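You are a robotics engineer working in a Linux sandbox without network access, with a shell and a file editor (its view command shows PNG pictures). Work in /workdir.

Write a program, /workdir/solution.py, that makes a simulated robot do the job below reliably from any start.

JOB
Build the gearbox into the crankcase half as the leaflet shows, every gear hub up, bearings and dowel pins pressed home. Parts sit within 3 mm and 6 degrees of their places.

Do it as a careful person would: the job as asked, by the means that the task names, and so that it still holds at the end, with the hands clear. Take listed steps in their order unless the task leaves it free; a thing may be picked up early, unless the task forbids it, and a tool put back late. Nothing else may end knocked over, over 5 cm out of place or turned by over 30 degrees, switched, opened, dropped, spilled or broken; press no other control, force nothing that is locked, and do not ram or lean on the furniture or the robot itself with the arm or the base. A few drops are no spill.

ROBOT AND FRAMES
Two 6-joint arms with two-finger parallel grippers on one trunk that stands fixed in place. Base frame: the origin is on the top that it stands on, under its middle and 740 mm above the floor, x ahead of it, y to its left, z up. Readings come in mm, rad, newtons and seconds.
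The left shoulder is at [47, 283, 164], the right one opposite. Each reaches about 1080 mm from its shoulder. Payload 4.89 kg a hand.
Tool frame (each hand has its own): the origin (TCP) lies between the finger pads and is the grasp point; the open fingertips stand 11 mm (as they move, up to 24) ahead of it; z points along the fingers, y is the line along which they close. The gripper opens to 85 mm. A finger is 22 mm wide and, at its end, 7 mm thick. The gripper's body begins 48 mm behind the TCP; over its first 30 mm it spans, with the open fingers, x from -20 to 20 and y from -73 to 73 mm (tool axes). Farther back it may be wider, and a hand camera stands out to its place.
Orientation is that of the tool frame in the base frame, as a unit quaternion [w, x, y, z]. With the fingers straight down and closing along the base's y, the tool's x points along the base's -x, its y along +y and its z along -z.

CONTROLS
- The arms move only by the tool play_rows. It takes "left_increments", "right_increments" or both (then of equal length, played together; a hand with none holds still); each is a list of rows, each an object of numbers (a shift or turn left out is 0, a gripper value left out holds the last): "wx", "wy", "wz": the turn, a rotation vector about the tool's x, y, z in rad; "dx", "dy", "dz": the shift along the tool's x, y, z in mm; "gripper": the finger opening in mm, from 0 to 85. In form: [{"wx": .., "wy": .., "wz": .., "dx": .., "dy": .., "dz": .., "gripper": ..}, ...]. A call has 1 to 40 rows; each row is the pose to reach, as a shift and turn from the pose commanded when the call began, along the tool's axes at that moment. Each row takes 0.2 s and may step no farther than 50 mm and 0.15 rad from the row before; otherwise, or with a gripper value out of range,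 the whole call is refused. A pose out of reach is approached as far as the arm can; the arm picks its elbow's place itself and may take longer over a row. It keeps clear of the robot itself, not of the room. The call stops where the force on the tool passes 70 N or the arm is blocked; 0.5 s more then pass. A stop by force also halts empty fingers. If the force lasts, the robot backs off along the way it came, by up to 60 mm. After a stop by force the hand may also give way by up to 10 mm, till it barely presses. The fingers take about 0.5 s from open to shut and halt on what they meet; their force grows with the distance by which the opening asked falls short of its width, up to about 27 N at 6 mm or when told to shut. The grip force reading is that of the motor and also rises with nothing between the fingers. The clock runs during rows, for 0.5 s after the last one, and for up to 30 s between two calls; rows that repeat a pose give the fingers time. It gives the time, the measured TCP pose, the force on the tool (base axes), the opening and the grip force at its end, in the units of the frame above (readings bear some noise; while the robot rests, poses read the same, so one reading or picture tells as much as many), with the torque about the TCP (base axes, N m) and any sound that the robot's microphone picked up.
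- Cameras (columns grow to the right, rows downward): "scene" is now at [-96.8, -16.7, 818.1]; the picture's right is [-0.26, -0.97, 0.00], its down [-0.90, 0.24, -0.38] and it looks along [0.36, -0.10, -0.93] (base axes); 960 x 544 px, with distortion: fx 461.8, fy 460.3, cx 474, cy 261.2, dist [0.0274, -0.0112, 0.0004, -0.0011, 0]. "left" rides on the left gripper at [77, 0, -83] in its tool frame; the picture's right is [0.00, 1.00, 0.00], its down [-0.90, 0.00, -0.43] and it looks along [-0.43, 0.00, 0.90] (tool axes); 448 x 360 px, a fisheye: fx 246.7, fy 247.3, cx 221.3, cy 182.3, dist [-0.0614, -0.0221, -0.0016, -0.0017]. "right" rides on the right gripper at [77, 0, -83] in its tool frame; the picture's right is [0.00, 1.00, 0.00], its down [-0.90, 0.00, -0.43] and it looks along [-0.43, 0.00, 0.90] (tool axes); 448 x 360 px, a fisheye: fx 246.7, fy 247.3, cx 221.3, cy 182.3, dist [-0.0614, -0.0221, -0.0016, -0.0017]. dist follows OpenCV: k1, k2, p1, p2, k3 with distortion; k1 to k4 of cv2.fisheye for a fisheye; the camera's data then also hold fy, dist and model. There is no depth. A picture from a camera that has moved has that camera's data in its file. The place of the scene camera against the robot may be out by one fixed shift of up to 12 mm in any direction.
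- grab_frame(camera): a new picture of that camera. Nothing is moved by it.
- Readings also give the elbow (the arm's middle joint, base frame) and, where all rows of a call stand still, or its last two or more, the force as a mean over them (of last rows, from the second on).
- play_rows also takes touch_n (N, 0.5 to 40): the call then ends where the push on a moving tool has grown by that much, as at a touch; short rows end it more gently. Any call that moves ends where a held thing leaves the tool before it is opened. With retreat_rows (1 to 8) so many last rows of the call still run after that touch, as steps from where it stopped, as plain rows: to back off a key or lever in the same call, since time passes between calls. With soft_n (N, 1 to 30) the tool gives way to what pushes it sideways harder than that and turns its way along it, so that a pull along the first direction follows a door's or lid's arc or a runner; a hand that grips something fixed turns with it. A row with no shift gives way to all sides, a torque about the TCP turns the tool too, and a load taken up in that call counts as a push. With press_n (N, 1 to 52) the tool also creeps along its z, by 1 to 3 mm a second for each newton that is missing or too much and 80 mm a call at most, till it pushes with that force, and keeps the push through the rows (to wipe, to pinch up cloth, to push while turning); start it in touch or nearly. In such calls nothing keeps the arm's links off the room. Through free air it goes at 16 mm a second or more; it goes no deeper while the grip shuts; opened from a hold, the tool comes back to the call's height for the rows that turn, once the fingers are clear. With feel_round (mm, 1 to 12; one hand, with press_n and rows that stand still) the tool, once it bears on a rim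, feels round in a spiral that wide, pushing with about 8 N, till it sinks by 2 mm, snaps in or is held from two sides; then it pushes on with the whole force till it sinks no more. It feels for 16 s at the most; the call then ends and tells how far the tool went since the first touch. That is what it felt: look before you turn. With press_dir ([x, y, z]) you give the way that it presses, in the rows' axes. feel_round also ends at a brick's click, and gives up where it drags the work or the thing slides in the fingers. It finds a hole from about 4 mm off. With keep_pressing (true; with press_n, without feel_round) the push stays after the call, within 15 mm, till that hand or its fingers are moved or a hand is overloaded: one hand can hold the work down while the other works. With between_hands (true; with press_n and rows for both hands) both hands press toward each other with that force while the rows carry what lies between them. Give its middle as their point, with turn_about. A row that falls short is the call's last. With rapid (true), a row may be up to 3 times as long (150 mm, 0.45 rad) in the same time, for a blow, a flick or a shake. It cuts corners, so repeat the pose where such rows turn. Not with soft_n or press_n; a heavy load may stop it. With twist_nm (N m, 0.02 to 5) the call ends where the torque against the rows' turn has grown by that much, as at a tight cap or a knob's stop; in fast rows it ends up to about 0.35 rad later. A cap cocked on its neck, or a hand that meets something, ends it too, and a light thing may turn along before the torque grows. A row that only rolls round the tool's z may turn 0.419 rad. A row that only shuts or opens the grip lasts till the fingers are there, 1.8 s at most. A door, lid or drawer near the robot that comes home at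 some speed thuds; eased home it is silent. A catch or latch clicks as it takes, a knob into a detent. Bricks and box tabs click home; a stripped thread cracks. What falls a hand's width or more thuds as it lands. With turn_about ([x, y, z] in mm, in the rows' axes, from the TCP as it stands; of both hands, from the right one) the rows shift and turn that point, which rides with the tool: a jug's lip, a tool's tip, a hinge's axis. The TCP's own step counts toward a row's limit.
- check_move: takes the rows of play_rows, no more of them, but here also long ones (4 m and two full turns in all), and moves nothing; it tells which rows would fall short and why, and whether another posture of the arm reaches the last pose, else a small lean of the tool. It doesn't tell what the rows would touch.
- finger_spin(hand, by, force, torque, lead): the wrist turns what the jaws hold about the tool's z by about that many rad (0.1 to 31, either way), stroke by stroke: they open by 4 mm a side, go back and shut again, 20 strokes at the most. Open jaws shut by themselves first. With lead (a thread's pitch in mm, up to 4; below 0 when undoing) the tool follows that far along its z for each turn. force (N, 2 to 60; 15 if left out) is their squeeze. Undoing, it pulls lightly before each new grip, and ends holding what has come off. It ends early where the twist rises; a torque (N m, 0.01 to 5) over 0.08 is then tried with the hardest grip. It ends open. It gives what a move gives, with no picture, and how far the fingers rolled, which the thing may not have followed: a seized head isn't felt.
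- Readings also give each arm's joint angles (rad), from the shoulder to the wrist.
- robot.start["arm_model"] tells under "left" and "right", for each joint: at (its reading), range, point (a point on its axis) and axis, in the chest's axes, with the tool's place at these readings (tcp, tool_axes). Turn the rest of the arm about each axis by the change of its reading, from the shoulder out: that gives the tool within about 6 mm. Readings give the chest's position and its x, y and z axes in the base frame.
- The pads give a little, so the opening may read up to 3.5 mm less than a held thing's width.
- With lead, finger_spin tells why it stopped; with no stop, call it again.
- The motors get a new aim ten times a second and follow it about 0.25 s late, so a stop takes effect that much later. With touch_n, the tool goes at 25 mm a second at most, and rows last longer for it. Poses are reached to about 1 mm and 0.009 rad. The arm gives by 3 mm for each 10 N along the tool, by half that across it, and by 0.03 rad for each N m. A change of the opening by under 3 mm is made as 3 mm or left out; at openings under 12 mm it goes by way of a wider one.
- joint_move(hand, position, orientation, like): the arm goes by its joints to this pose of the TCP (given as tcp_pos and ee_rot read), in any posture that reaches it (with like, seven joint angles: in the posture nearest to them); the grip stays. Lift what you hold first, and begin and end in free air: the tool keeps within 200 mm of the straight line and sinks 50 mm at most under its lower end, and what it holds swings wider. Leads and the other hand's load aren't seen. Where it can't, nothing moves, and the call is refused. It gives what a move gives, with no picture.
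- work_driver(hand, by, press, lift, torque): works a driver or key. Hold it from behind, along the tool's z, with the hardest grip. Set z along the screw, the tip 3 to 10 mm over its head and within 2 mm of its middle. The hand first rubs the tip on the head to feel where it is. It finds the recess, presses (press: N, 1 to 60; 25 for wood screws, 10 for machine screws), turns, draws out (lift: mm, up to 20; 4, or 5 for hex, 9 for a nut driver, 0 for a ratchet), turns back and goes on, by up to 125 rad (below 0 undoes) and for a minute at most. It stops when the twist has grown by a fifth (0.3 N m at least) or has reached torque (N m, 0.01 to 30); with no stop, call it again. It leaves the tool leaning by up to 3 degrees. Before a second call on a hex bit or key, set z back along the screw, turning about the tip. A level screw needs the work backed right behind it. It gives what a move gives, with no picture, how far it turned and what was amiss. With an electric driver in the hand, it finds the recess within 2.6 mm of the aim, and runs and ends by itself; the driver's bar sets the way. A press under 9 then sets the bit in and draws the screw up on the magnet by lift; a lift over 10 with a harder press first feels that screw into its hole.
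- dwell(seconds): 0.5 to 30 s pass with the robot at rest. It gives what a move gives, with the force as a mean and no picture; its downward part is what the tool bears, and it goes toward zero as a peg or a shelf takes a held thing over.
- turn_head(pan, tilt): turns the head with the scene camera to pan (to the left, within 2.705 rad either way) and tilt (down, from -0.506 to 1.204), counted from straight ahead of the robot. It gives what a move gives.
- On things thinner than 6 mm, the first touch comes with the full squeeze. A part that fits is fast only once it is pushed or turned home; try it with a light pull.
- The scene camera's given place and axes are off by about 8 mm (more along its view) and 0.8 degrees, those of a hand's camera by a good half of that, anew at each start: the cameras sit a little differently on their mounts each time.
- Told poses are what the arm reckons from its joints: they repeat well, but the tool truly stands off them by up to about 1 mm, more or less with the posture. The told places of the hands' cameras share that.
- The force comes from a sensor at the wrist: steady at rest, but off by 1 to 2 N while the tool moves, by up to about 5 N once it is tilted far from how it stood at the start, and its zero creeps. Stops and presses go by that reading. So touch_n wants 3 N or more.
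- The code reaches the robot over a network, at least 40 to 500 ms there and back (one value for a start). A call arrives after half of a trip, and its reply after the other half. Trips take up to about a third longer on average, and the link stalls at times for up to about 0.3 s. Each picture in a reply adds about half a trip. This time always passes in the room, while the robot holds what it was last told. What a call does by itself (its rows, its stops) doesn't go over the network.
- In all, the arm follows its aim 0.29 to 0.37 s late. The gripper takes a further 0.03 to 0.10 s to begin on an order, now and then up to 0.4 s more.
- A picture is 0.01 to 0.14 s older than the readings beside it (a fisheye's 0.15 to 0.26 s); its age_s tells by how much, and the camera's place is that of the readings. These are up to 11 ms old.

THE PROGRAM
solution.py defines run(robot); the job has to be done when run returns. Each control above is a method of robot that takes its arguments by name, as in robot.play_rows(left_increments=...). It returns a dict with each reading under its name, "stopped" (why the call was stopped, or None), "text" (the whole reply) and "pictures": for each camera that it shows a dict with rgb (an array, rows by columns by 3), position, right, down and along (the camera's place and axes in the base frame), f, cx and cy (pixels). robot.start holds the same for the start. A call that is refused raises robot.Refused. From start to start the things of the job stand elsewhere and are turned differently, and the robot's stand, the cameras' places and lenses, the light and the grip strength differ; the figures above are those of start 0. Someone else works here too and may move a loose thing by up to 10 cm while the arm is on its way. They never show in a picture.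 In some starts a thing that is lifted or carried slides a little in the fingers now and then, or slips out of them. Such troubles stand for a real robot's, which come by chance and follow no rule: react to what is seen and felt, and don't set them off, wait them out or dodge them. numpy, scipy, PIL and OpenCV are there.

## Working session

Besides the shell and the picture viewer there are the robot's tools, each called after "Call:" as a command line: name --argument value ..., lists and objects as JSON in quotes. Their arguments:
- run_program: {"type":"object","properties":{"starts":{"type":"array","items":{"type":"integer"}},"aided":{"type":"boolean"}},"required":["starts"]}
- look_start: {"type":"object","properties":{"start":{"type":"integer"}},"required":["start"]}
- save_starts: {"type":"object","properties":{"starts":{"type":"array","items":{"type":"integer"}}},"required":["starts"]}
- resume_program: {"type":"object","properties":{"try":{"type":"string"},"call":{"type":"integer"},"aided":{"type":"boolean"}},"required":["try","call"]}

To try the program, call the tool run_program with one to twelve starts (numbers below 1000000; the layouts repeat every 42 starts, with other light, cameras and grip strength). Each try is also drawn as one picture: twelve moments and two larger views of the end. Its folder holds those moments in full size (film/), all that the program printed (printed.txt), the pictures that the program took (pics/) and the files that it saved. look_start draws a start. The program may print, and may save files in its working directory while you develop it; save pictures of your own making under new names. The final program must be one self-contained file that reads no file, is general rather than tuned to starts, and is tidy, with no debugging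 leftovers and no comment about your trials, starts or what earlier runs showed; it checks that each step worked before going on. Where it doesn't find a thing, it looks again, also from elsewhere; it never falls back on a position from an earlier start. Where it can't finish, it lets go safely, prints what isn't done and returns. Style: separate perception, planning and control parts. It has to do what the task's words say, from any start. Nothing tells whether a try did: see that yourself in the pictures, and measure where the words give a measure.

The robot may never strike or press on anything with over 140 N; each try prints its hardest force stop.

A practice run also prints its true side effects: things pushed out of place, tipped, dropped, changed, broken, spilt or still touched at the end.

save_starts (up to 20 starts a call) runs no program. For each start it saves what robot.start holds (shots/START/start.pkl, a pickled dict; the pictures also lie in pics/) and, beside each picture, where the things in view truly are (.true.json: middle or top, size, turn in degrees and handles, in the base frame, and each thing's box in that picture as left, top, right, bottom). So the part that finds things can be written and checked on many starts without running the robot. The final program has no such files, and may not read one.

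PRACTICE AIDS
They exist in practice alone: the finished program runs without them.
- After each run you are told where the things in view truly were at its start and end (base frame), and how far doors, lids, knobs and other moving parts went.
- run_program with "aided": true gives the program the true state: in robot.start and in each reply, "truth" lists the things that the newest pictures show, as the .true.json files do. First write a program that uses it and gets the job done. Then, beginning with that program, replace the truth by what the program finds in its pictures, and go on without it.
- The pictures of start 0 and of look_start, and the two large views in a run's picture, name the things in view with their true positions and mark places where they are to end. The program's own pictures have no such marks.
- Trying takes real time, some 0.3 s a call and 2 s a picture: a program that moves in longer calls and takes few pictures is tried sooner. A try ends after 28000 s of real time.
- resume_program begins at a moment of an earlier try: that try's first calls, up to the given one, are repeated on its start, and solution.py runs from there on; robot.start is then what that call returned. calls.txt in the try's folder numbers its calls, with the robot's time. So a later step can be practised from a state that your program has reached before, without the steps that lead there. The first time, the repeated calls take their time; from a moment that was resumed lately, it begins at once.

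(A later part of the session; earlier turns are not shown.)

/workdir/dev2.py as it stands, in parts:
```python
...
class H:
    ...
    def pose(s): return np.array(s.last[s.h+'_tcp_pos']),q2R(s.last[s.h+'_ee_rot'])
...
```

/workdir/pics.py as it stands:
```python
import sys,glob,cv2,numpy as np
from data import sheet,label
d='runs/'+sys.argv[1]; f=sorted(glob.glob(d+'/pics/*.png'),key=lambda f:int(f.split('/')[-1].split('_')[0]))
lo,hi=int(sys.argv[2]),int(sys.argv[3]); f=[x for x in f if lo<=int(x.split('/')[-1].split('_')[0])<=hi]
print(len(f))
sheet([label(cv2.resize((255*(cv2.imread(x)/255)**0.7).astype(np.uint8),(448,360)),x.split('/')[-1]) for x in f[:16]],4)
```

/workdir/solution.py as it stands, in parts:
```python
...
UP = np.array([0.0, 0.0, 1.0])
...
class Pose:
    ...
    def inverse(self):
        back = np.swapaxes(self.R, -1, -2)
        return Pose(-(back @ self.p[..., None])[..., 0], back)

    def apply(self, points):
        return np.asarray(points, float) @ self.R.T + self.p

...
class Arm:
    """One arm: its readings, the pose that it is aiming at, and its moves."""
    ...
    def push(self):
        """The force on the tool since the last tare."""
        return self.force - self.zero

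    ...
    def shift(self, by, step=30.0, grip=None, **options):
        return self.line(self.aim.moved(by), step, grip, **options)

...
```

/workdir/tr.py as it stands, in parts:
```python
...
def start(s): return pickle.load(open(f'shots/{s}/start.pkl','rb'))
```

```bash
cd /workdir && cat src/e_fallen.py; cat devrun.py; ls runs/037_start157 runs/037_start148/film
```

```text
# ---- parts that have fallen, and may lie any way up

def strokes(part, eye):
    """Short strokes along the edges and teeth of a part that the eye can see: their middles and their directions."""
    kind, eye = part.kind, part.pose.inverse().apply(eye)
    ring, across = circle(1.0, 28), np.cross(UP, eye) / np.hypot(*eye[:2])
    round_it, above = np.cross(UP, ring), eye[2] > kind.height / 2
    found = [(kind.bore * ring + above * kind.height * UP, round_it)] * bool(kind.bore)
    for radius, low, high in kind.slices:
        if kind.family == "gear" and low == 0:
            found += [((radius - 1.2) * ring + z * UP, ring) for z in (low, high)]
            found += [(radius * ring + z * UP, UP + 0 * ring) for z in (low + 3, high - 3)]
        else:
            found += [(radius * ring + z * UP, round_it) for z in (low, high)]
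        heights = np.arange(low + 1, high, 2.5)[:, None]
        found += [(side * radius * across + heights * UP, UP + 0 * heights) for side in (-1, 1)]
    if kind.jaws:
        outline = blade_outline(kind)[2:-2] + above * FORK_BLADE * UP
        found.append((outline, np.gradient(outline, axis=0) / 3))
    points, ways = (np.vstack(each) for each in zip(*found))
    sight = points + (eye - points) / norm(eye - points)[:, None] * np.array([1.5, 4, 8, 14, 22])[:, None, None]
    hidden = np.any([(norm(sight[..., :2]) < radius - 0.3) & (low < sight[..., 2]) & (sight[..., 2] < high)
                     for radius, low, high in kind.slices], axis=(0, 1))
    return part.pose.apply(points[~hidden]), ways[~hidden] @ part.pose.R.T


def edge_fit(picture, part, shifts, step):
    """How well a part's strokes run along the edges in a picture, for each of these shifts of it."""
    points, ways = strokes(part, picture.pose.p)
    pixels = picture.project(points)
    x, y = (picture.project(points + ways) - pixels).T
    pattern = np.stack([y * y - x * x, -2 * x * y], -1) / (np.hypot(x, y)[:, None] + 1e-6)
    offsets = picture.project(part.middle + shifts) - picture.project(part.middle)
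    places = (offsets.reshape(-1, 1, 2) + pixels).astype(np.float32)
    found = cv2.remap(picture.grains[step > 2], places, None, cv2.INTER_LINEAR).reshape(len(places), -1)
    return (found @ pattern.ravel().astype(np.float32)).reshape(shifts.shape[:2]) / norm(pattern).sum()


def match_views(pictures, part, reach, step):
    """The part, shifted any way within reach to where it fits all pictures best. Fine steps heed its colour too."""
    shifts = np.vstack([Grid((0, 0), reach, step, z).points() for z in np.arange(-reach, reach + 0.1, step)])
    total = -0.05 * shortfall(part.bottom + shifts[..., 2], -1)
    for picture in pictures:
        total += edge_fit(picture, part, shifts, step) / len(pictures)
        if step < 2:
            fit = colour_fit(picture, part, 1.7 * reach, step)
            cells = (picture.onto_level(part.middle + shifts, part.middle[2]) - part.middle)[..., :2] / step
            total += 0.5 * cv2.remap(fit, np.float32(cells + len(fit) // 2), None, cv2.INTER_LINEAR) / len(pictures)
    best = np.unravel_index(np.argmax(total), total.shape)
    return replace(part, pose=part.pose.moved(shifts[best]), score=float(total[best]))


def tumbled(kind, middle, R):
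    return Part(kind, Pose(middle - R @ kind.centre, R), askew=True)


def polish(pictures, part, angle, reach, step):
    """The part, turned in steps of this angle and shifted, till it fits the pictures no better."""
    part = match_views(pictures, part, reach, step)
    turns = [rot(axis, sign * angle) for axis in range(2 + bool(part.kind.jaws)) for sign in (-1, 1)]
    for _ in range(4):
        tries = [tumbled(part.kind, part.middle, part.pose.R @ turn) for turn in turns]
        best = max((match_views(pictures, each, reach, step) for each in tries), key=lambda each: each.score)
        if best.score <= part.score:
            break
        part = best
    return part


def flipped(part):
    """The part the other way up, with its widest piece in the same place."""
    _, _, low, high = max(part.kind.pieces, key=lambda piece: piece[1])
    return replace(part, pose=part.pose @ Pose((low + high) * UP, rot(0, np.pi)))


def suspects(pictures, room, kind, spot, count):
    """Points round a spot, clear of all that is known, where the pictures show this kind's colour, the best first."""
    points = np.vstack([Grid(spot, 130, 6.0, z).points() for z in range(8, 100, 6)])
    span, shows = Part(kind, None).span, []
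    known = [hull for part in room.parts() for hull in part.hulls(2.0)] + room.solids()
    for picture in pictures:
        colour = picture.colours["metal" if kind.colour == "silver" else kind.colour]
        if kind.family == "bearing":        # on edge it shows little but steel
            colour = colour + 0.3 * picture.colours["metal"]
        if kind.family == "gear":           # teeth show as fine detail
            bright = picture.shades[..., 0]
            colour = colour * (0.3 + 2 * ramp(np.abs(blur(bright, 0.6) - blur(bright, 1.6)), 0.01, 0.05))
        size = 0.5 * span / picture.pixel_size(at_height(spot, 0))
        fresh = colour * picture.usable * (1 - 0.6 * picture.covered(known))
        shows.append(picture.sample(blur(fresh, size) - 0.5 * blur(fresh, 2.5 * size), points))
    free = room.things_gap((points[..., None, :], np.zeros(1)))
    values = np.mean(shows, axis=0) * ((free > 2) & (free < span + 5)) / (1 + norm(points - spot) / 200)
    found = []
    while len(found) < count and values.max() > 0.02:
        found.append(points.reshape(-1, 3)[np.argmax(values)])
        values[np.abs(points - found[-1]).max(-1) < 20] = 0
    return found


def plausible(room, part):
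    """The part with its score lowered if it would reach into something or hang in the air, or is not believed."""
    gaps = room.things_gap((part.filling()[:, None], np.zeros(1)))
    doubt = 3 * np.mean(gaps < -2) + 0.02 * np.clip(gaps.min() - 4, 0, 8) + 0.3 * (not believed(room, part))
    return replace(part, score=part.score - doubt)


def locate(pictures, room, kind, spot):
    """The best match near a spot for a part that may lie any way up, from several views; None if there is none."""
    count = 24 if kind.jaws else 50
    attitudes = rot(2, np.arange(count) * 2.4) @ rot(1, np.arccos(1 - (np.arange(count) + 0.5) / count))
    if kind.jaws:
        attitudes = (attitudes[:, None] @ rot(2, TURNS[::2])).reshape(-1, 3, 3)
    best = lambda parts, count: sorted(parts, key=lambda part: -plausible(room, part).score)[:count]
    parts = []
    for point in suspects(pictures, room, kind, spot, 3 if kind.jaws else 14):
        tries = [match_views(pictures, tumbled(kind, point, R), 15, 2.5) for R in attitudes]
        parts += sorted(tries, key=lambda part: -part.score)[:6 if kind.jaws else 3]
    parts = best([polish(pictures, part, 12 * DEG, 5, 1.25) for part in best(parts, 12)], 2)
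    parts = [polish(pictures, each, 7 * DEG, 4, 1.0) for part in parts for each in (part, flipped(part))]
    for part in best(parts, 1):
        rivals = [polish(pictures, tumbled(rival, part.middle, part.pose.R), 7 * DEG, 6, 1.0) for rival in KINDS
                  if rival is not kind and (rival.family, rival.colour) == (kind.family, kind.colour)]
        if all(rival.score < part.score + 0.05 for rival in rivals):
            return plausible(room, polish(pictures, part, 3 * DEG, 2.1, 0.7))
    return None


def settled(room, part):
    """A fallen part as one that lies in the usual way, if it does."""
    kind, (x, y, rise) = part.kind, part.pose.R[:, 2]
    lying = kind in (DRUM, DOWEL) and abs(rise) < 0.5
    usual = resting(kind, part.middle, np.arctan2(y, x) if lying else part.pose.yaw, lying)
    alone = room.bare_round(part.middle) > part.span        # then it has nothing to lean on
    flush = abs(part.middle[2] - usual.middle[2]) < 2
    if kind.misfit(rise) < (35 if alone else 6 * flush) * DEG or kind is DOWEL and alone:
        return replace(usual, score=0.7, pixel=1.0)
    return part


def stray_patches(picture, room, kind):
    """Places on the table where a picture shows a kind's colour and no part is known to lie."""
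    colour = "metal" if kind.colour == "silver" or kind.family == "bearing" else kind.colour
    return [middle for middle, size, area in patches(picture, room, colour, room.loose, 3.6)
            if area > 6 * kind.radius and size < 150]
import sys; sys.path.insert(0,'/workdir')
import pickle,time,traceback,functools,os
from sol import *
import sol
K={k.name:k for k in KINDS}
np.set_printoptions(suppress=True,linewidth=220,precision=1)
class Log:
    "robot wrapper that keeps pictures with truth and readings"
    def __init__(s,robot,verbose=True):
        s.r=robot; s.start=robot.start; s.Refused=robot.Refused; s.last=robot.start; s.shots=[]; s.truth={}; s.verbose=verbose; s.tag=''; s.n=0; s.events=[]; s.note(robot.start)
    def note(s,r):
        seen={}
        for t in r.get('truth') or []: seen.setdefault(t['name'],[]).append(t)
        for k,v in seen.items():
            if k!='dowel pin' or len(v)>=2 or k not in s.truth: s.truth[k]=v
        s.seen=seen
        for c,p in (r.get('pictures') or {}).items():
            s.shots.append(dict(cam=c,data=dict(p),truth=r.get('truth'),tag=s.tag,call=s.n,state={k:v for k,v in s.last.items() if k.startswith(('left_','right_'))}))
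    def __getattr__(s,name):
        def f(**kw):
            r=getattr(s.r,name)(**kw); s.n+=1
            if 'left_tcp_pos' in r: s.last=r
            if r.get('pictures'): s.note(r)
            if name=='play_rows':
                h='left' if 'left_increments' in kw else 'right'; st=r['stopped'] or ''
                st='TOUCH' if 'as much as was asked' in st else st and '!!STOP '+st[:110]
                for k in r:
                    if 'out of reach' in k: st+=' !!SHORT '+str(r[k])[:110]
                if '!!' in st and 'left the tool' not in st: s.events.append((s.n,h,st,{k:v for k,v in r.items() if k.startswith(('left_','right_'))}))
                print(f"      [{s.n}] {h[0]} n{len(kw[h+'_increments'])}{'t%g'%kw['touch_n'] if 'touch_n' in kw else ''}",r[h+'_tcp_pos'],'F',r[h+'_force'],'w',r[h+'_width'],'t',r['time'],st,r.get('heard') or '')
            elif name=='grab_frame': print(f"      [{s.n}] pic {kw['camera']} #{len(s.shots)-1}")
            return r
        return f
    def save(s,extra=None): pickle.dump((s.shots,extra),open('shots.pkl','wb')); pickle.dump(s.events,open('events.pkl','wb'))
def part_of(t):
    k=K[t['name']]; c=np.array(t['centre'],float); y=t['yaw']*DEG
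    if 45<t['tilt']<135: return Part(k,lying_pose(k,c,y-90*DEG))
    if k.jaws: c=c-24.5*heading(y)
    return Part(k,level_pose(c[0],c[1],y))
short=lambda k:''.join(w[:2] for w in k.name.replace('smallest','XS').replace('largest','XL').split()[:2])
class Traced(Job):
    def err(s,p,fresh=False):
        ts=(s.robot.seen if fresh else s.robot.truth).get(p.kind.name,[])
        if not ts: return None,None
        t=min(ts,key=lambda t:norm(t['centre']-p.middle)); return t['centre']-p.middle,t
    def stock(s):
        o=[]
        for p in s.room.loose:
            e,t=s.err(p); o.append(f"{short(p.kind)}{'' if p.sure else '?'}{'L' if p.lying else ''}:{p.score:.2f}/{p.pixel:.1f}"+('' if e is None else f"/{norm(e[:2]):.0f}"+'!!!'*bool(norm(e[:2])>15)))
        print('   stock',len(o),' '.join(o))
    def find_case(s):
        s.robot.tag='scene'; super().find_case(); print('   case',s.room.case.p,round(s.room.case.yaw/DEG),'leaflet',s.room.leaflet.p,s.room.leaflet_half)
    def calibrate_hand(s,h):
        s.robot.tag='cal'; o=super().calibrate_hand(h); print('   cal',h,len(o),s.arms[h].mount*[1,1,1,57,57,57],s.cases.get(h) and s.cases[h].p); return o
    def survey(s,*a):
        s.robot.tag='survey'; t=time.process_time(); super().survey(*a); s.stock(); print('   survey cpu',round(time.process_time()-t))
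    def look_at(s,t): print('   look_at',t); return super().look_at(t)
    def choose(s,step,*a):
        t=time.process_time(); part,m=super().choose(step,*a)
        print(f"{step.kind.name}: {m.hand} {'fit' if m.fits else 'SHIFT'}{' slant'*(m.slant>0)} cost {m.cost:.1f} at {part.middle} drop {m.goal.p[2]-step.seat if m.fits else 0:.1f} tilt {np.arccos(-m.grasp.R[2,2].clip(-1,1))/DEG:.0f} cpu {time.process_time()-t:.0f} t {s.robot.last['time']}"); return part,m
    def home_in(s,arm,part,grasp,slant):
        s.robot.tag='look '+part.kind.name
        try: g=super().home_in(arm,part,grasp,slant)
        except Elsewhere: s.stock(); raise
        e,t=s.err(part,True); print('   found',round(part.score,2),e,t and part.shows_yaw and round(wrap(part_of(t).yaw-part.yaw,np.pi)/DEG,1),'grasp z',round(grasp.p[2],1),'n',len(s.room.loose)); s.robot.tag='held '+part.kind.name; return g
    def carry_over(s,step,move):
        super().carry_over(step,move)
        if step.kind.bore: return
        arm=s.arms[move.hand]; sh=s.robot.shots[-1]['state']; w,x,y,z=sh[arm.hand+'_ee_rot']
        pose=Pose(np.array(sh[arm.hand+'_tcp_pos']),Rotation.from_quat([x,y,z,w]).as_matrix()); p=Part(step.kind,pose@arm.held.pose); e,t=s.err(p,True)
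        print('   inhand',e,t and t['tilt'],t and step.kind.jaws and round(wrap(t['yaw']*DEG-p.yaw)/DEG))
    def lower(s,step,arm,end):
        n=s.robot.n; super().lower(step,arm,end); print('   lowered in',s.robot.n-n,'calls')
    def reach_top(s,step,arm):
        arm=super().reach_top(step,arm); print('   proud',round(arm.tips-step.top,1),arm.push); return arm
    def examine(s,kind,spot):
        s.robot.tag='examine'; t=time.process_time(); lo=len(s.robot.shots); p=super().examine(kind,spot); e,tr=s.err(p or Part(kind,Pose(at_height(spot,0),np.eye(3))))
        print('   examine',short(kind),at_height(spot,0)-s.room.case.p,'->',p and (round(p.score,2),(p.middle-s.room.case.p).round().tolist(),round(np.arccos(p.pose.R[2,2].clip(-1,1))/DEG)),'err',e,tr and tr['tilt'],'pics',lo,len(s.robot.shots),'cpu',round(time.process_time()-t)); return p
    def pinch(s,part,move):
        print('   pinch',move.widths,'hand',round(np.arccos(-(move.goal@move.held.pose.inverse()).R[2,2].clip(-1,1))/DEG),'part',round(np.arccos(move.goal.R[2,2].clip(-1,1))/DEG)); s.robot.tag='pinch'; return super().pinch(part,move)
    def recover(s,kind,near):
        s.dump(f'lost_{s.robot.n}.pkl',lost=(kind.name,near)); super().recover(kind,near)
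    def rework(s,*a): print('   !!REWORK'); return super().rework(*a)
    def do_step(s,step):
        super().do_step(step); s.dump(f'job_{len(s.room.built)}.pkl')
    def prepare(s): super().prepare(); s.dump('job_0.pkl')
    def dump(s,name='job.pkl',**more):
        r=s.robot; s.robot=None
        for a in s.arms.values(): a.robot=None
        pickle.dump((s,more),open(name,'wb')); s.robot=r
        for a in s.arms.values(): a.robot=r
        print('dumped',name,'after call',r.n,'t',r.last['time'],'cpu',round(time.process_time()))
def load(name,r):
    j,more=pickle.load(open(name,'rb')); j.robot=r
    for a in j.arms.values(): a.robot=r
    for p in j.room.loose+[a.held for a in j.arms.values() if a.held]: p.kind=K[p.kind.name]
    j.room.built=LEAFLET[:len(j.room.built)]; j.lost=[(K[k.name],p) for k,p in getattr(j,'lost',[])]
    for p in j.room.doubted: p.kind=K[p.kind.name]
    return j,more
def verdict(j):
    "truth at the end, from the head camera (aided runs only)"
    r=j.robot; r.truth={}; r.grab_frame(camera='scene'); bad=[]
    if not r.truth: return
    for st in LEAFLET:
        want=Part(st.kind,j.room.seat(st)); e,t=j.err(want)
        if e is None: bad.append(short(st.kind)+':unseen')
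        elif norm(e[:2])>2.2 or abs(e[2])>0.6 or (t['tilt']>4 and not(st.kind is DOWEL and t['tilt']>176)) or st.kind.jaws and abs(wrap(t['yaw']*DEG-want.yaw))>3*DEG: bad.append(f"{short(st.kind)}:{e} {t['tilt']} {t['yaw']}")
    print('VERDICT','ok' if not bad else bad)
def logged(f):
    def run(robot):
        out=sys.stdout; sys.stdout=open('log.txt','w',buffering=1); r=Log(robot); extra=None
        try: extra=f(r)
        except Exception: traceback.print_exc(file=sys.stdout); print('CRASH',file=out)
        r.save(extra); sys.stdout=out
    return run
@logged
def full(r):
    made=[]
    def make(robot): made.append(Traced(robot)); return made[0]
    sol.Job=make; sol.run(r)
    if made[0].room: verdict(made[0])
runs/037_start148/film:
00_0s.png
01_29s.png
02_52s.png
03_110s.png
04_143s.png
05_202s.png
06_291s.png
07_416s.png
08_520s.png
09_731s.png
10_854s.png
11_956s.png

runs/037_start157:
calls.txt
film
film.png
pics
printed.txt
solution.py
```

View /workdir/runs/037_start148/film.png

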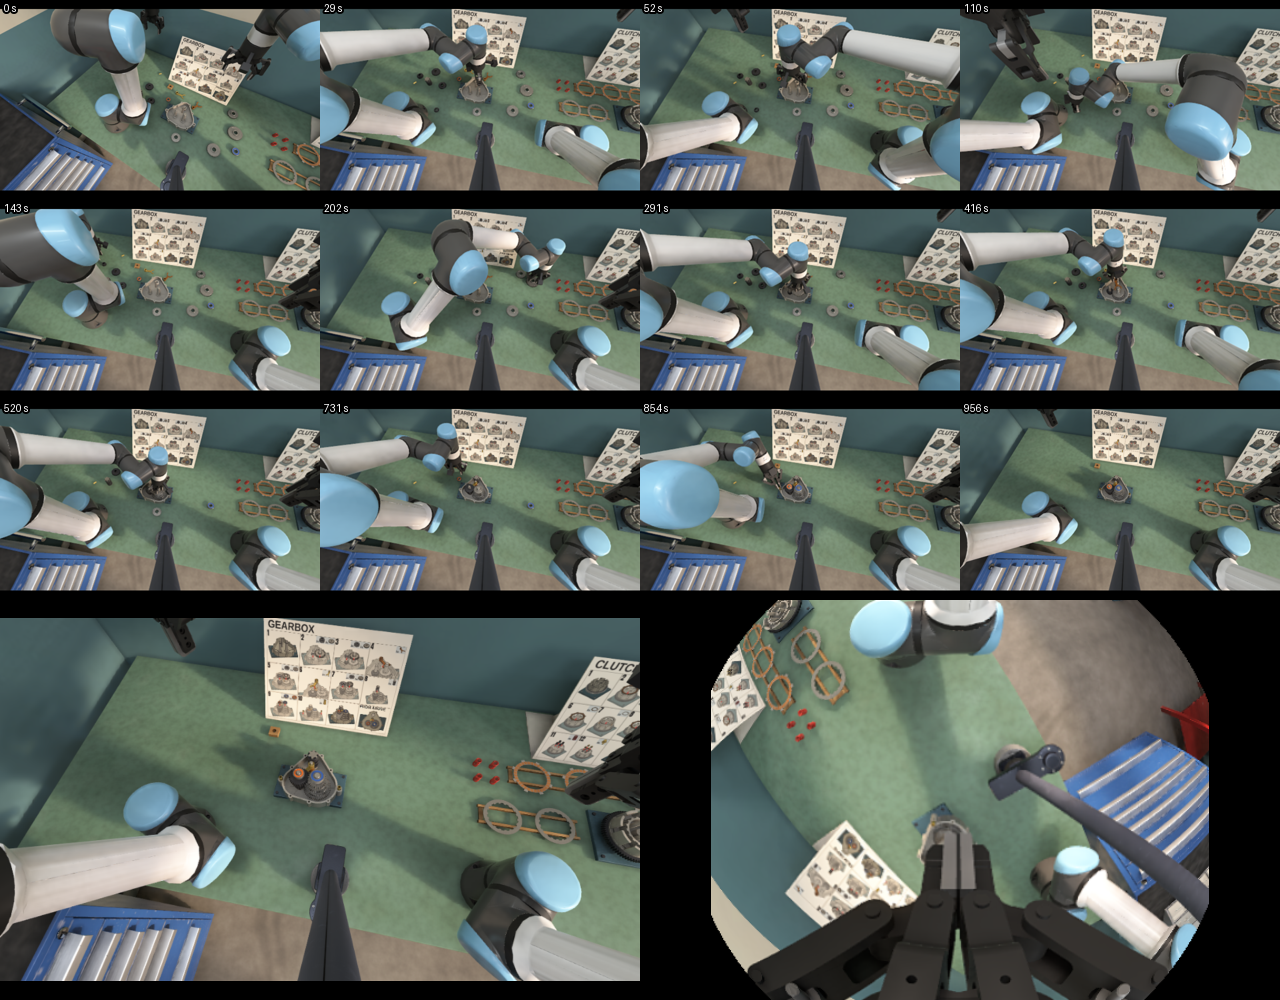

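```bash
cd /workdir && ls runs/037_start157/pics | tail -12; sed -n '620,680p' runs/037_start157/calls.txt; cat runs/037_start157/printed.txt; cat endview.py
```

```text
594_left.json
594_left.png
619_left.json
619_left.png
628_left.json
628_left.png
630_left.json
630_left.png
640_left.json
640_left.png
650_left.json
650_left.png
the fingers met something beside the largest silver gear; trying again
the small black gear has slipped out; trying again
the large ball bearing does not go into its place; trying again
The gearbox is built.
"the crankcase in the last film frame, enlarged"
import sys,glob,json,cv2,numpy as np
from devrun import *
from data import sheet,label
C=pickle.load(open('cases.pkl','rb')); ims=[]
for run in sys.argv[2:]:
    d=f'runs/{sys.argv[1]}_start{run}'; s=int(run)%42
    e=cv2.resize(cv2.imread(sorted(glob.glob(d+'/film/*.png'))[-1])[18:381],(960,544),interpolation=cv2.INTER_CUBIC)
    cam=json.load(open(d+'/pics/000_scene.json')); cam['rgb']=e; u=Picture(cam).project(np.r_[C[s][0][:2]+[20,0],55]).astype(int)
    b=e.astype(int); m=(b[...,2]>b[...,1]+45)&(b[...,1]>b[...,0]+10)&(b[...,2]>b[...,0]+80); k=np.zeros_like(m); k[max(u[1]-90,0):u[1]+70,u[0]-70:u[0]+40]=1
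    bl=cv2.GaussianBlur(np.float32((b[...,0]>b[...,1]+30)&(b[...,0]>b[...,2]+45)),(0,0),5); og=cv2.GaussianBlur(np.float32(m&k),(0,0),5)
    sc=cv2.GaussianBlur(bl,(0,0),12)*cv2.GaussianBlur(og,(0,0),12)
    if sc.max()>0: u=np.array(np.unravel_index(np.argmax(sc),sc.shape)[::-1])+[0,8]
    e=(255*(e/255)**0.7).astype(np.uint8)
    ims+=[label(cv2.resize(e[u[1]-55:u[1]+55,u[0]-68:u[0]+69],(448,360),interpolation=cv2.INTER_CUBIC),run)]
sheet(ims,4)
```

```bash
cd /workdir && python - <<'E'
import cv2,numpy as np
e=cv2.imread('runs/037_start148/film/11_956s.png'); print(e.shape)
c=e[150:230,260:360] if e.shape[1]>1000 else None
s=e.shape[1]/1280
c=e[int(130*s):int(220*s),int(255*s):int(365*s)]
c=cv2.resize((255*(c/255)**0.7).astype(np.uint8),(660,540),interpolation=cv2.INTER_CUBIC)
ims=[cv2.resize(cv2.imread(f'runs/037_start157/pics/{n}_left.png')[100:300,120:320],(540,540),interpolation=cv2.INTER_CUBIC) for n in (640,650)]
cv2.imwrite('v/a.png',np.hstack([c]+ims))
E
wc -l runs/037_start157/calls.txt; tail -50 runs/037_start157/calls.txt | cut -c1-220
```

```text
(400, 640, 3)
614 runs/037_start157/calls.txt
565 1021.1 s play_rows
566 1022.4 s play_rows
567 1024.1 s play_rows
568 1027.1 s play_rows
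569 1027.2 s grab_frame
570 1028.1 s play_rows
571 1029.0 s play_rows
572 1030.5 s play_rows
573 1032.0 s play_rows
574 1034.4 s play_rows
575 1035.5 s play_rows
576 1037.0 s play_rows
577 1044.1 s play_rows
578 1044.2 s grab_frame
579 1046.4 s play_rows
580 1046.5 s grab_frame
581 1048.1 s play_rows
582 1049.0 s play_rows
583 1050.8 s play_rows
584 1052.8 s play_rows
585 1053.7 s play_rows
586 1054.9 s play_rows
587 1056.6 s play_rows
588 1069.8 s play_rows
589 1070.9 s play_rows
590 1070.9 s grab_frame
591 1071.9 s play_rows
592 1072.8 s play_rows
593 1074.7 s play_rows
594 1075.5 s play_rows
595 1076.4 s play_rows
596 1078.1 s play_rows
597 1079.7 s play_rows
598 1082.5 s play_rows
599 1082.6 s grab_frame
600 1083.6 s play_rows
601 1084.4 s play_rows
602 1085.9 s play_rows
603 1087.8 s play_rows
604 1090.3 s play_rows
605 1091.6 s play_rows
606 1093.4 s play_rows
607 1094.5 s play_rows
608 1096.0 s play_rows
609 1097.9 s play_rows
610 1100.8 s play_rows
611 1102.0 s play_rows
612 1103.5 s play_rows
613 1107.4 s play_rows
614 1108.7 s play_rows
```

View /workdir/v/a.png

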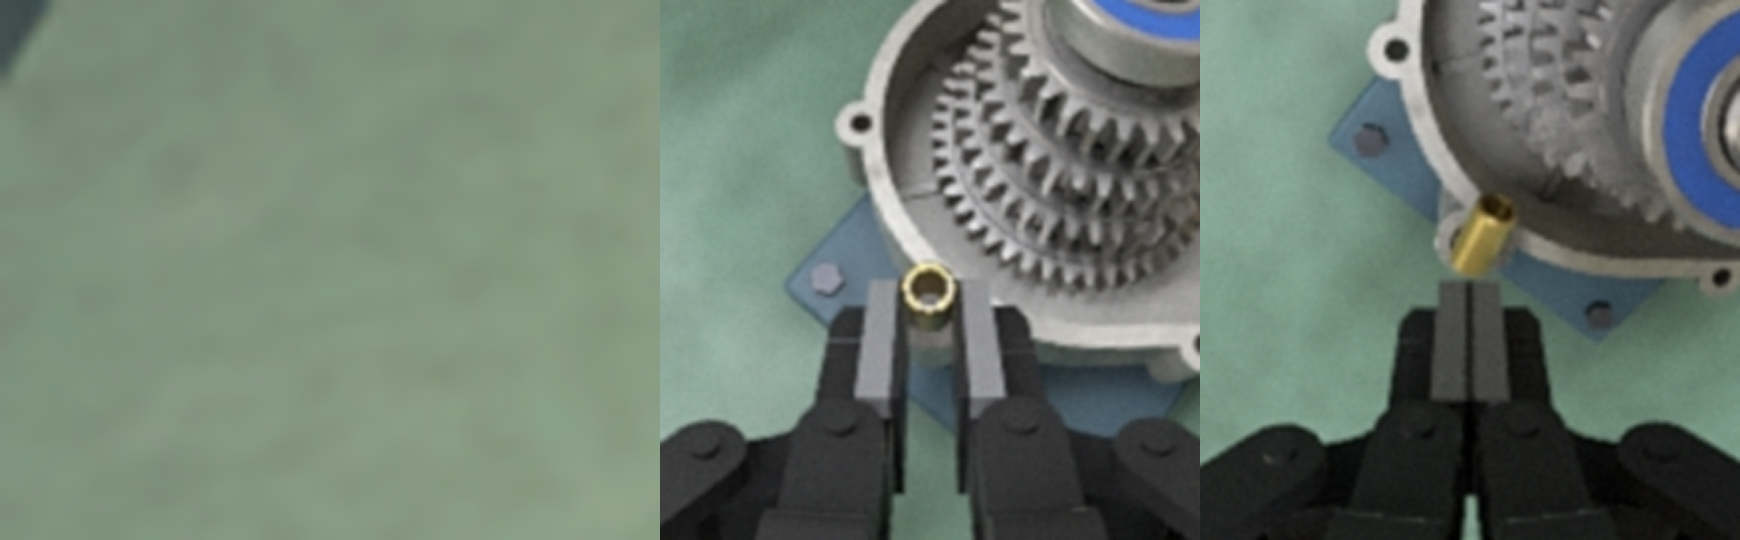

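```bash
cd /workdir && cat > y1.py <<'E'
import glob,re,sys,numpy as np
rows=[]
for f in sorted(glob.glob('runs/0[23][0-9]_start*/log.txt')):
    if int(f.split('/')[1][:3])<25: continue
    cur=None
    for l in open(f):
        m=re.match(r'(.*): (left|right) (fit|SHIFT).*drop (\S+) tilt (\d+)',l)
        if m:
            cur=dict(f=f.split('/')[1],name=m[1],tilt=int(m[5]),drop=float(m[4]),fit=m[3]=='fit',proud=[],snap=[],low=None,inhand=None); rows.append(cur); continue
        if cur is None: continue
        m=re.match(r'\s+proud (\S+)',l)
        if m: cur['proud'].append(float(m[1]))
        if 'snap' in l: cur['snap'].append(len(cur['proud']))
        m=re.match(r'\s+lowered in (\d+)',l)
        if m: cur['low']=int(m[1])
        if 'inhand' in l: cur['inhand']=l.strip()
for name in ('dowel pin','small ball bearing','large ball bearing'):
    R=[r for r in rows if r['name']==name and r['fit'] and r['proud']]
    p=np.array([r['proud'][0] for r in R]); print(name,len(R),np.percentile(p,[0,2,10,50,90,98,100]))
    for r in R:
        if r['snap']!=[1] or len(r['proud'])>1 or r['proud'][0]<0.4: print('   ',r)
print([ (r['tilt'],r['low'],r['drop']) for r in rows if r['name']=='dowel pin' and r['fit'] and r['tilt']>10])
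print([ (r['f'],r['inhand']) for r in rows if r['name']=='dowel pin' and r['fit'] and r['tilt']>10 and r['inhand'] and 'None' not in r['inhand']])
E
python y1.py; python - <<'E'
import cv2,numpy as np
e=cv2.imread('/workdir/runs/037_start148/film/11_956s.png')
c=e[130:220,255:365]
c=cv2.resize((255*(c/255)**0.7).astype(np.uint8),(660,540),interpolation=cv2.INTER_CUBIC)
import glob
fs=sorted(glob.glob('/workdir/runs/037_start148/pics/*_left.png')+glob.glob('/workdir/runs/037_start148/pics/*_right.png'))[-2:]
print(fs)
cv2.imwrite('/workdir/v/a.png',np.hstack([c]+[cv2.resize(cv2.imread(f),(672,540)) for f in fs]))
E
```

```text
dowel pin 40 [0.    0.39  0.7   0.95  1.21  1.444 1.6  ]
    {'f': '032_start127', 'name': 'dowel pin', 'tilt': 55, 'drop': 0.0, 'fit': True, 'proud': [-0.0, 0.1], 'snap': [0], 'low': 21, 'inhand': 'inhand [-0.8  0.3  0.3] 3 0.0'}
small ball bearing 21 [0.5  0.62 0.9  1.2  1.7  1.8  1.8 ]
large ball bearing 20 [0.8   0.838 0.99  1.2   1.6   1.724 1.8  ]
[(55, None, 0.0), (45, None, 1.1), (45, None, 0.0), (45, None, 0.0), (45, None, 0.0), (45, None, 0.0), (45, None, 0.0), (45, None, 0.0), (45, None, 0.0), (45, None, 0.0), (45, None, 0.0), (45, None, 0.0), (45, None, 0.0), (45, None, 0.0), (45, None, 0.0), (45, None, 0.0), (55, None, 0.0), (45, None, 1.1), (45, None, 0.0), (45, None, 0.0), (45, None, 0.0), (45, None, 0.0), (45, None, 0.0), (45, None, 0.0), (45, None, 0.0), (45, None, 0.0), (45, None, 0.0), (45, None, 0.0), (45, None, 0.0), (45, None, 0.0), (45, None, 0.0), (45, None, 0.0), (45, None, 0.0), (45, None, 0.0), (45, None, 0.0), (45, None, 0.0), (45, None, 0.0), (45, None, 0.0), (55, None, 0.0), (55, None, 0.0), (55, None, 0.0), (55, None, 0.0), (55, None, 0.0), (45, None, 4.2), (45, None, 4.2), (45, None, 4.2), (55, None, 0.0), (55, None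, 0.0), (55, None, 0.0), (45, None, 4.2), (55, 7, 0.0), (45, 25, 4.2), (55, 27, 0.0), (45, 5, 4.2), (55, 5, 0.0), (45, 5, 4.2), (55, 8, 0.0), (45, 4, 4.2), (55, 8, 0.0), (55, 8, 0.0), (55, 18, 3.2), (45, 4, 4.2), (45, 7, 4.2), (55, 12, 0.0), (45, 9, 4.2), (45, 4, 4.2), (55, 15, 0.0), (55, 5, 0.0), (55, None, 0.0), (45, 5, 4.2), (55, 10, 3.2), (55, 5, 0.0), (45, 4, 4.2), (55, None, 0.0), (55, 5, 0.0), (55, 41, 3.2), (45, None, 4.2), (55, 6, 0.0), (45, 5, 4.2), (45, 4, 4.2), (55, 21, 0.0), (55, 8, 0.0), (45, None, 4.2), (55, 13, 0.0), (45, 13, 4.2), (45, 7, 4.2), (55, None, 0.0), (55, 22, 0.0), (45, None, 4.2), (55, 6, 0.0), (55, 18, 0.0), (55, None, 0.0), (55, 15, 0.0)]
[('027_start107', 'inhand [-0.9 -0.6 -0.7] 178 0.0'), ('027_start110', 'inhand [-0.   0.1  0.5] 1 0.0'), ('027_start110', 'inhand [ 0.3  0.3 -1. ] 1 0.0'), ('027_start110', 'inhand [-0.4 -0.2 -1.2] 179 0.0'), ('027_start110', 'inhand [ 0.1 -0.4 -0.2] 178 0.0'), ('027_start110', 'inhand [-0.5  0.3 -0.8] 2 0.0'), ('030_start101', 'inhand [0.5 0.5 0.4] 1 0.0'), ('030_start101', 'inhand [ 0.9 -0.7  0.3] 177 0.0'), ('030_start108', 'inhand [ 0.3  0.6 -0.6] 177 0.0'), ('030_start108', 'inhand [ 0.1 -1.2  0. ] 177 0.0'), ('030_start110', 'inhand [0.3 0.3 0.7] 179 0.0'), ('030_start26', 'inhand [ 0.2  0.3 -0.2] 176 0.0'), ('031_start112', 'inhand [ 0.4  0.4 -0.3] 177 0.0'), ('031_start114', 'inhand [-1.2 -0.2 -0.3] 1 0.0'), ('031_start114', 'inhand [-0.1 -1.2  0.3] 4 0.0'), ('031_start115', 'inhand [ 0.2  0.8 -1.4] 176 0.0'), ('031_start115', 'inhand [-0.3 -0.8  0.9] 0 0.0'), ('031_start116', 'inhand [-0.3  0.7 -0.2] 178 0.0'), ('031_start118', 'inhand [ 1.   0.4 -0.5] 177 0.0'), ('031_start119', 'inhand [ 0.5  0.7 -0.7] 178 0.0'), ('031_start119', 'inhand [ 0.4 -0.8  0.3] 178 0.0'), ('031_start120', 'inhand [-0.2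  1.4  1. ] 2 0.0'), ('031_start120', 'inhand [0.2 0.3 0.3] 179 0.0'), ('031_start121', 'inhand [0.  0.3 0.1] 177 0.0'), ('031_start123', 'inhand [-0.5  0.4 -1.8] 176 0.0'), ('032_start124', 'inhand [ 1.  -0.1  0.1] 178 0.0'), ('032_start126', 'inhand [1.3 0.6 0.4] 177 0.0'), ('032_start126', 'inhand [-0.5 -1.4 -0.1] 175 0.0'), ('032_start127', 'inhand [-0.8  0.3  0.3] 3 0.0'), ('032_start127', 'inhand [-0. -0. -0.] 3 0.0'), ('032_start128', 'inhand [ 0.5  1.2 -0.1] 2 0.0'), ('032_start128', 'inhand [ 0.3 -0.5  0.2] 4 0.0'), ('032_start129', 'inhand [ 1.3  0.7 -1.8] 177 0.0'), ('032_start129', 'inhand [-1.4 -1.8 -0. ] 179 0.0')]
['/workdir/runs/037_start148/pics/512_right.png', '/workdir/runs/037_start148/pics/519_right.png']
```

View /workdir/v/a.png

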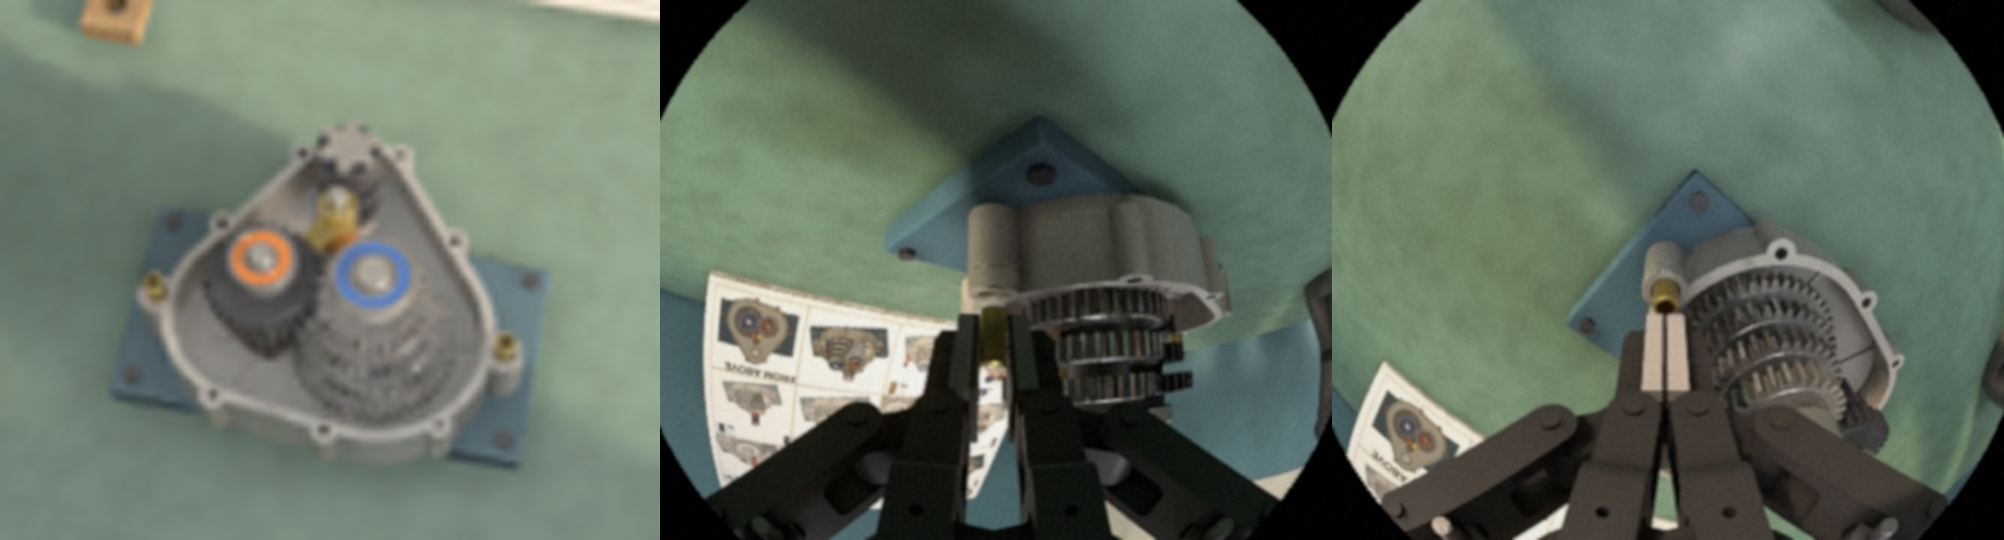

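```bash
cd /workdir && cp solution.py keep_v3.py && cp -r src src_v037 && cat > y2.py <<'E'
from devrun import *
@logged
def run(r):
    print({k:v for k,v in r.start.items() if k.startswith('left') or k in('time','stopped','heard')})
    arm=Arm(r,'left')
    def see():
        o=r.grab_frame(camera='left')
        for t in o.get('truth') or []:
            if 'dowel' in t['name'] or 'case' in t['name']: print('   ',{k:t[k] for k in ('name','centre','tilt','yaw')},'in tool',arm.pose.inverse().apply(np.array(t['centre'],float)))
    print('tool z',arm.pose.R[:,2]*100,'x',arm.pose.R[:,0]*100)
    see()
    for i in range(7):
        arm.shift(-2*UP,2.0,touch_n=10); see()
        if arm.push[2]>10: break
E
printf 'import sys; sys.path.insert(0,"/workdir")\nfrom y2 import run\n' > solution.py; ls runs | tail -3
```

```text
037_start155
037_start156
037_start157
```

Call:
resume_program --try "037_start157" --call 592 --aided true

```text
start 157: the program ran to its end; ended at 1082 s after 15 calls; force stops 0; side effects: gb dowel2 is still touched; picture: runs/038_start157/film.png
truly, at the start (base frame, mm): smallest black gear middle [404.0, 141.0, 9.0], turned -22.0 degrees; largest silver gear middle [385.0, -270.0, 9.0], turned -151.0 degrees; small black gear middle [452.0, 353.0, 9.0], turned 113.0 degrees; large silver gear middle [264.0, -45.0, 9.0], turned 82.0 degrees; large black gear middle [329.0, 294.0, 9.0], turned 140.0 degrees; small silver gear middle [126.0, -153.0, 9.0], turned -138.0 degrees; largest black gear middle [355.0, 393.0, 9.0], turned 106.0 degrees; smallest silver gear middle [282.0, -158.0, 9.0], turned -53.0 degrees; wide shift fork middle [411.0, 56.0, 8.0], turned -97.0 degrees; narrow shift fork middle [404.0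, -86.0, 8.0], turned 126.0 degrees; shift drum middle [224.0, 364.0, 35.0], turned -165.0 degrees; small ball bearing middle [133.0, 262.0, 5.0], turned -72.0 degrees; large ball bearing middle [222.0, -261.0, 6.0], turned 130.0 degrees; dowel pin middle [441.0, 462.0, 5.0], turned -63.0 degrees; dowel pin middle [518.0, 341.0, 5.0], turned 148.0 degrees; gearbox leaflet middle [590.0, 85.0, 133.0], turned -92.0 degrees
truly, at the end (base frame, mm): largest silver gear middle [255.0, 82.0, 35.0], turned -119.0 degrees; large silver gear middle [255.0, 82.0, 52.0], turned 125.0 degrees; large black gear middle [255.0, 134.0, 69.0], turned -113.0 degrees; small silver gear middle [255.0, 81.0, 69.0], turned -86.0 degrees; largest black gear middle [255.0, 134.0, 86.0], turned 135.0 degrees; smallest silver gear middle [255.0, 81.0, 86.0], turned 8.0 degrees; wide shift fork middle [281.0, 96.0, 61.0], turned -149.0 degrees; narrow shift fork middle [281.0, 120.0, 78.0], turned 150.0 degrees; shift drum middle [330.0, 108.0, 58.0], turned 160.0 degrees; small ball bearing middle [255.0, 134.0, 100.0], turned -72.0 degrees; large ball bearing middle [255.0, 82.0, 101.0], turned -154.0 degrees; dowel pin middle [255.0, 191.0, 50.0], turned 37.0 degrees; dowel pin middle [256.0, 14.0, 58.0], turned -61.0 degrees; gearbox leaflet middle [590.0, 85.0, 133.0], turned -92.0 degrees; red spring middle [388.0, -395.0, 14.0], turned 90.0 degrees; red spring middle [443.0, -395.0, 14.0], turned 90.0 degrees
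```

```bash
cd /workdir && cat runs/038_start157/log.txt; ls runs/038_start157/pics; python pics.py 038_start157 0 9 2>&1 | tail -1
```

```text
{'stopped': None, 'time': 1072.8, 'left_tcp_pos': [269.4, -1.7, 82.1], 'left_ee_rot': [-0.346, 0.389, 0.839, 0.16], 'left_force': [2.4, 1.0, -3.2], 'left_moment': [0.18, 0.43, 0.29], 'left_width': 9.7, 'left_grip_force': 30.5, 'left_joint angles': [0.834, 0.539, 0.0, 1.581, 1.339, 1.595, -0.024], 'left_elbow': [201.0, 253.9, 528.9], "left joints allow a turn about the tool's z of": [2.967, -2.967]}
tool z [-45.6  53.7 -71. ] x [-45.8  54.2  70.5]
      [1] pic left #0
    {'name': 'dowel pin', 'centre': [255.0, 191.0, 50.0], 'tilt': 0, 'yaw': 37.0} in tool [ 88.4 113.6 132.9]
    {'name': 'dowel pin', 'centre': [256.0, 14.0, 68.0], 'tilt': 0, 'yaw': -61.0} in tool [ 4.7 -0.1 24.5]
      [2] l n2t10 [269.3, -1.6, 80.0] F [2.3, 1.3, -3.1] w 9.7 t 1074.0  
      [3] pic left #1
    {'name': 'dowel pin', 'centre': [255.0, 191.0, 50.0], 'tilt': 0, 'yaw': 37.0} in tool [ 89.7 113.6 131.3]
    {'name': 'dowel pin', 'centre': [256.0, 14.0, 66.0], 'tilt': 0, 'yaw': -61.0} in tool [ 4.7 -0.1 24.4]
      [4] l n2t10 [269.3, -1.6, 78.0] F [2.5, 1.4, -2.8] w 9.7 t 1075.4  
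      [5] pic left #2
    {'name': 'dowel pin', 'centre': [255.0, 191.0, 50.0], 'tilt': 0, 'yaw': 37.0} in tool [ 91.2 113.6 129.9]
    {'name': 'dowel pin', 'centre': [256.0, 14.0, 64.0], 'tilt': 0, 'yaw': -61.0} in tool [ 4.7 -0.1 24.4]
      [6] l n2t10 [269.2, -1.4, 76.1] F [2.9, 1.3, -3.3] w 9.7 t 1076.7  
      [7] pic left #3
    {'name': 'dowel pin', 'centre': [255.0, 191.0, 50.0], 'tilt': 0, 'yaw': 37.0} in tool [ 92.2 113.3 128.7]
    {'name': 'dowel pin', 'centre': [256.0, 14.0, 62.0], 'tilt': 0, 'yaw': -61.0} in tool [ 4.4 -0.2 24.3]
      [8] l n2t10 [269.2, -1.6, 74.0] F [3.0, 1.0, -3.0] w 9.7 t 1077.9  
      [9] pic left #4
    {'name': 'dowel pin', 'centre': [255.0, 191.0, 50.0], 'tilt': 0, 'yaw': 37.0} in tool [ 93.8 113.4 127.4]
    {'name': 'dowel pin', 'centre': [256.0, 14.0, 60.0], 'tilt': 0, 'yaw': -61.0} in tool [ 4.6 -0.  24.3]
      [10] l n2t10 [269.2, -1.4, 73.1] F [2.5, 0.8, -3.2] w 9.7 t 1079.1  
      [11] pic left #5
    {'name': 'dowel pin', 'centre': [255.0, 191.0, 50.0], 'tilt': 0, 'yaw': 37.0} in tool [ 94.3 113.4 126.5]
    {'name': 'dowel pin', 'centre': [256.0, 14.0, 59.0], 'tilt': 0, 'yaw': -61.0} in tool [ 4.4 -0.1 24.3]
      [12] l n2t10 [269.2, -1.4, 72.2] F [2.2, 1.7, 1.5] w 9.7 t 1080.3  
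      [13] pic left #6
    {'name': 'dowel pin', 'centre': [255.0, 191.0, 50.0], 'tilt': 0, 'yaw': 37.0} in tool [ 94.8 113.  126.4]
    {'name': 'dowel pin', 'centre': [256.0, 14.0, 58.0], 'tilt': 0, 'yaw': -61.0} in tool [ 4.3 -0.2 24.4]
      [14] l n2t10 [269.3, -1.5, 72.1] F [1.1, 3.1, 9.7] w 9.7 t 1081.5  
      [15] pic left #7
    {'name': 'dowel pin', 'centre': [255.0, 191.0, 50.0], 'tilt': 0, 'yaw': 37.0} in tool [ 93.8 113.4 126.9]
    {'name': 'dowel pin', 'centre': [256.0, 14.0, 58.0], 'tilt': 0, 'yaw': -61.0} in tool [ 4.3 -0.2 24.4]
644_left.json
644_left.png
646_left.json
646_left.png
648_left.json
648_left.png
650_left.json
650_left.png
652_left.json
652_left.png
654_left.json
654_left.png
656_left.json
656_left.png
659_left.json
659_left.png
IndexError: list index out of range
```

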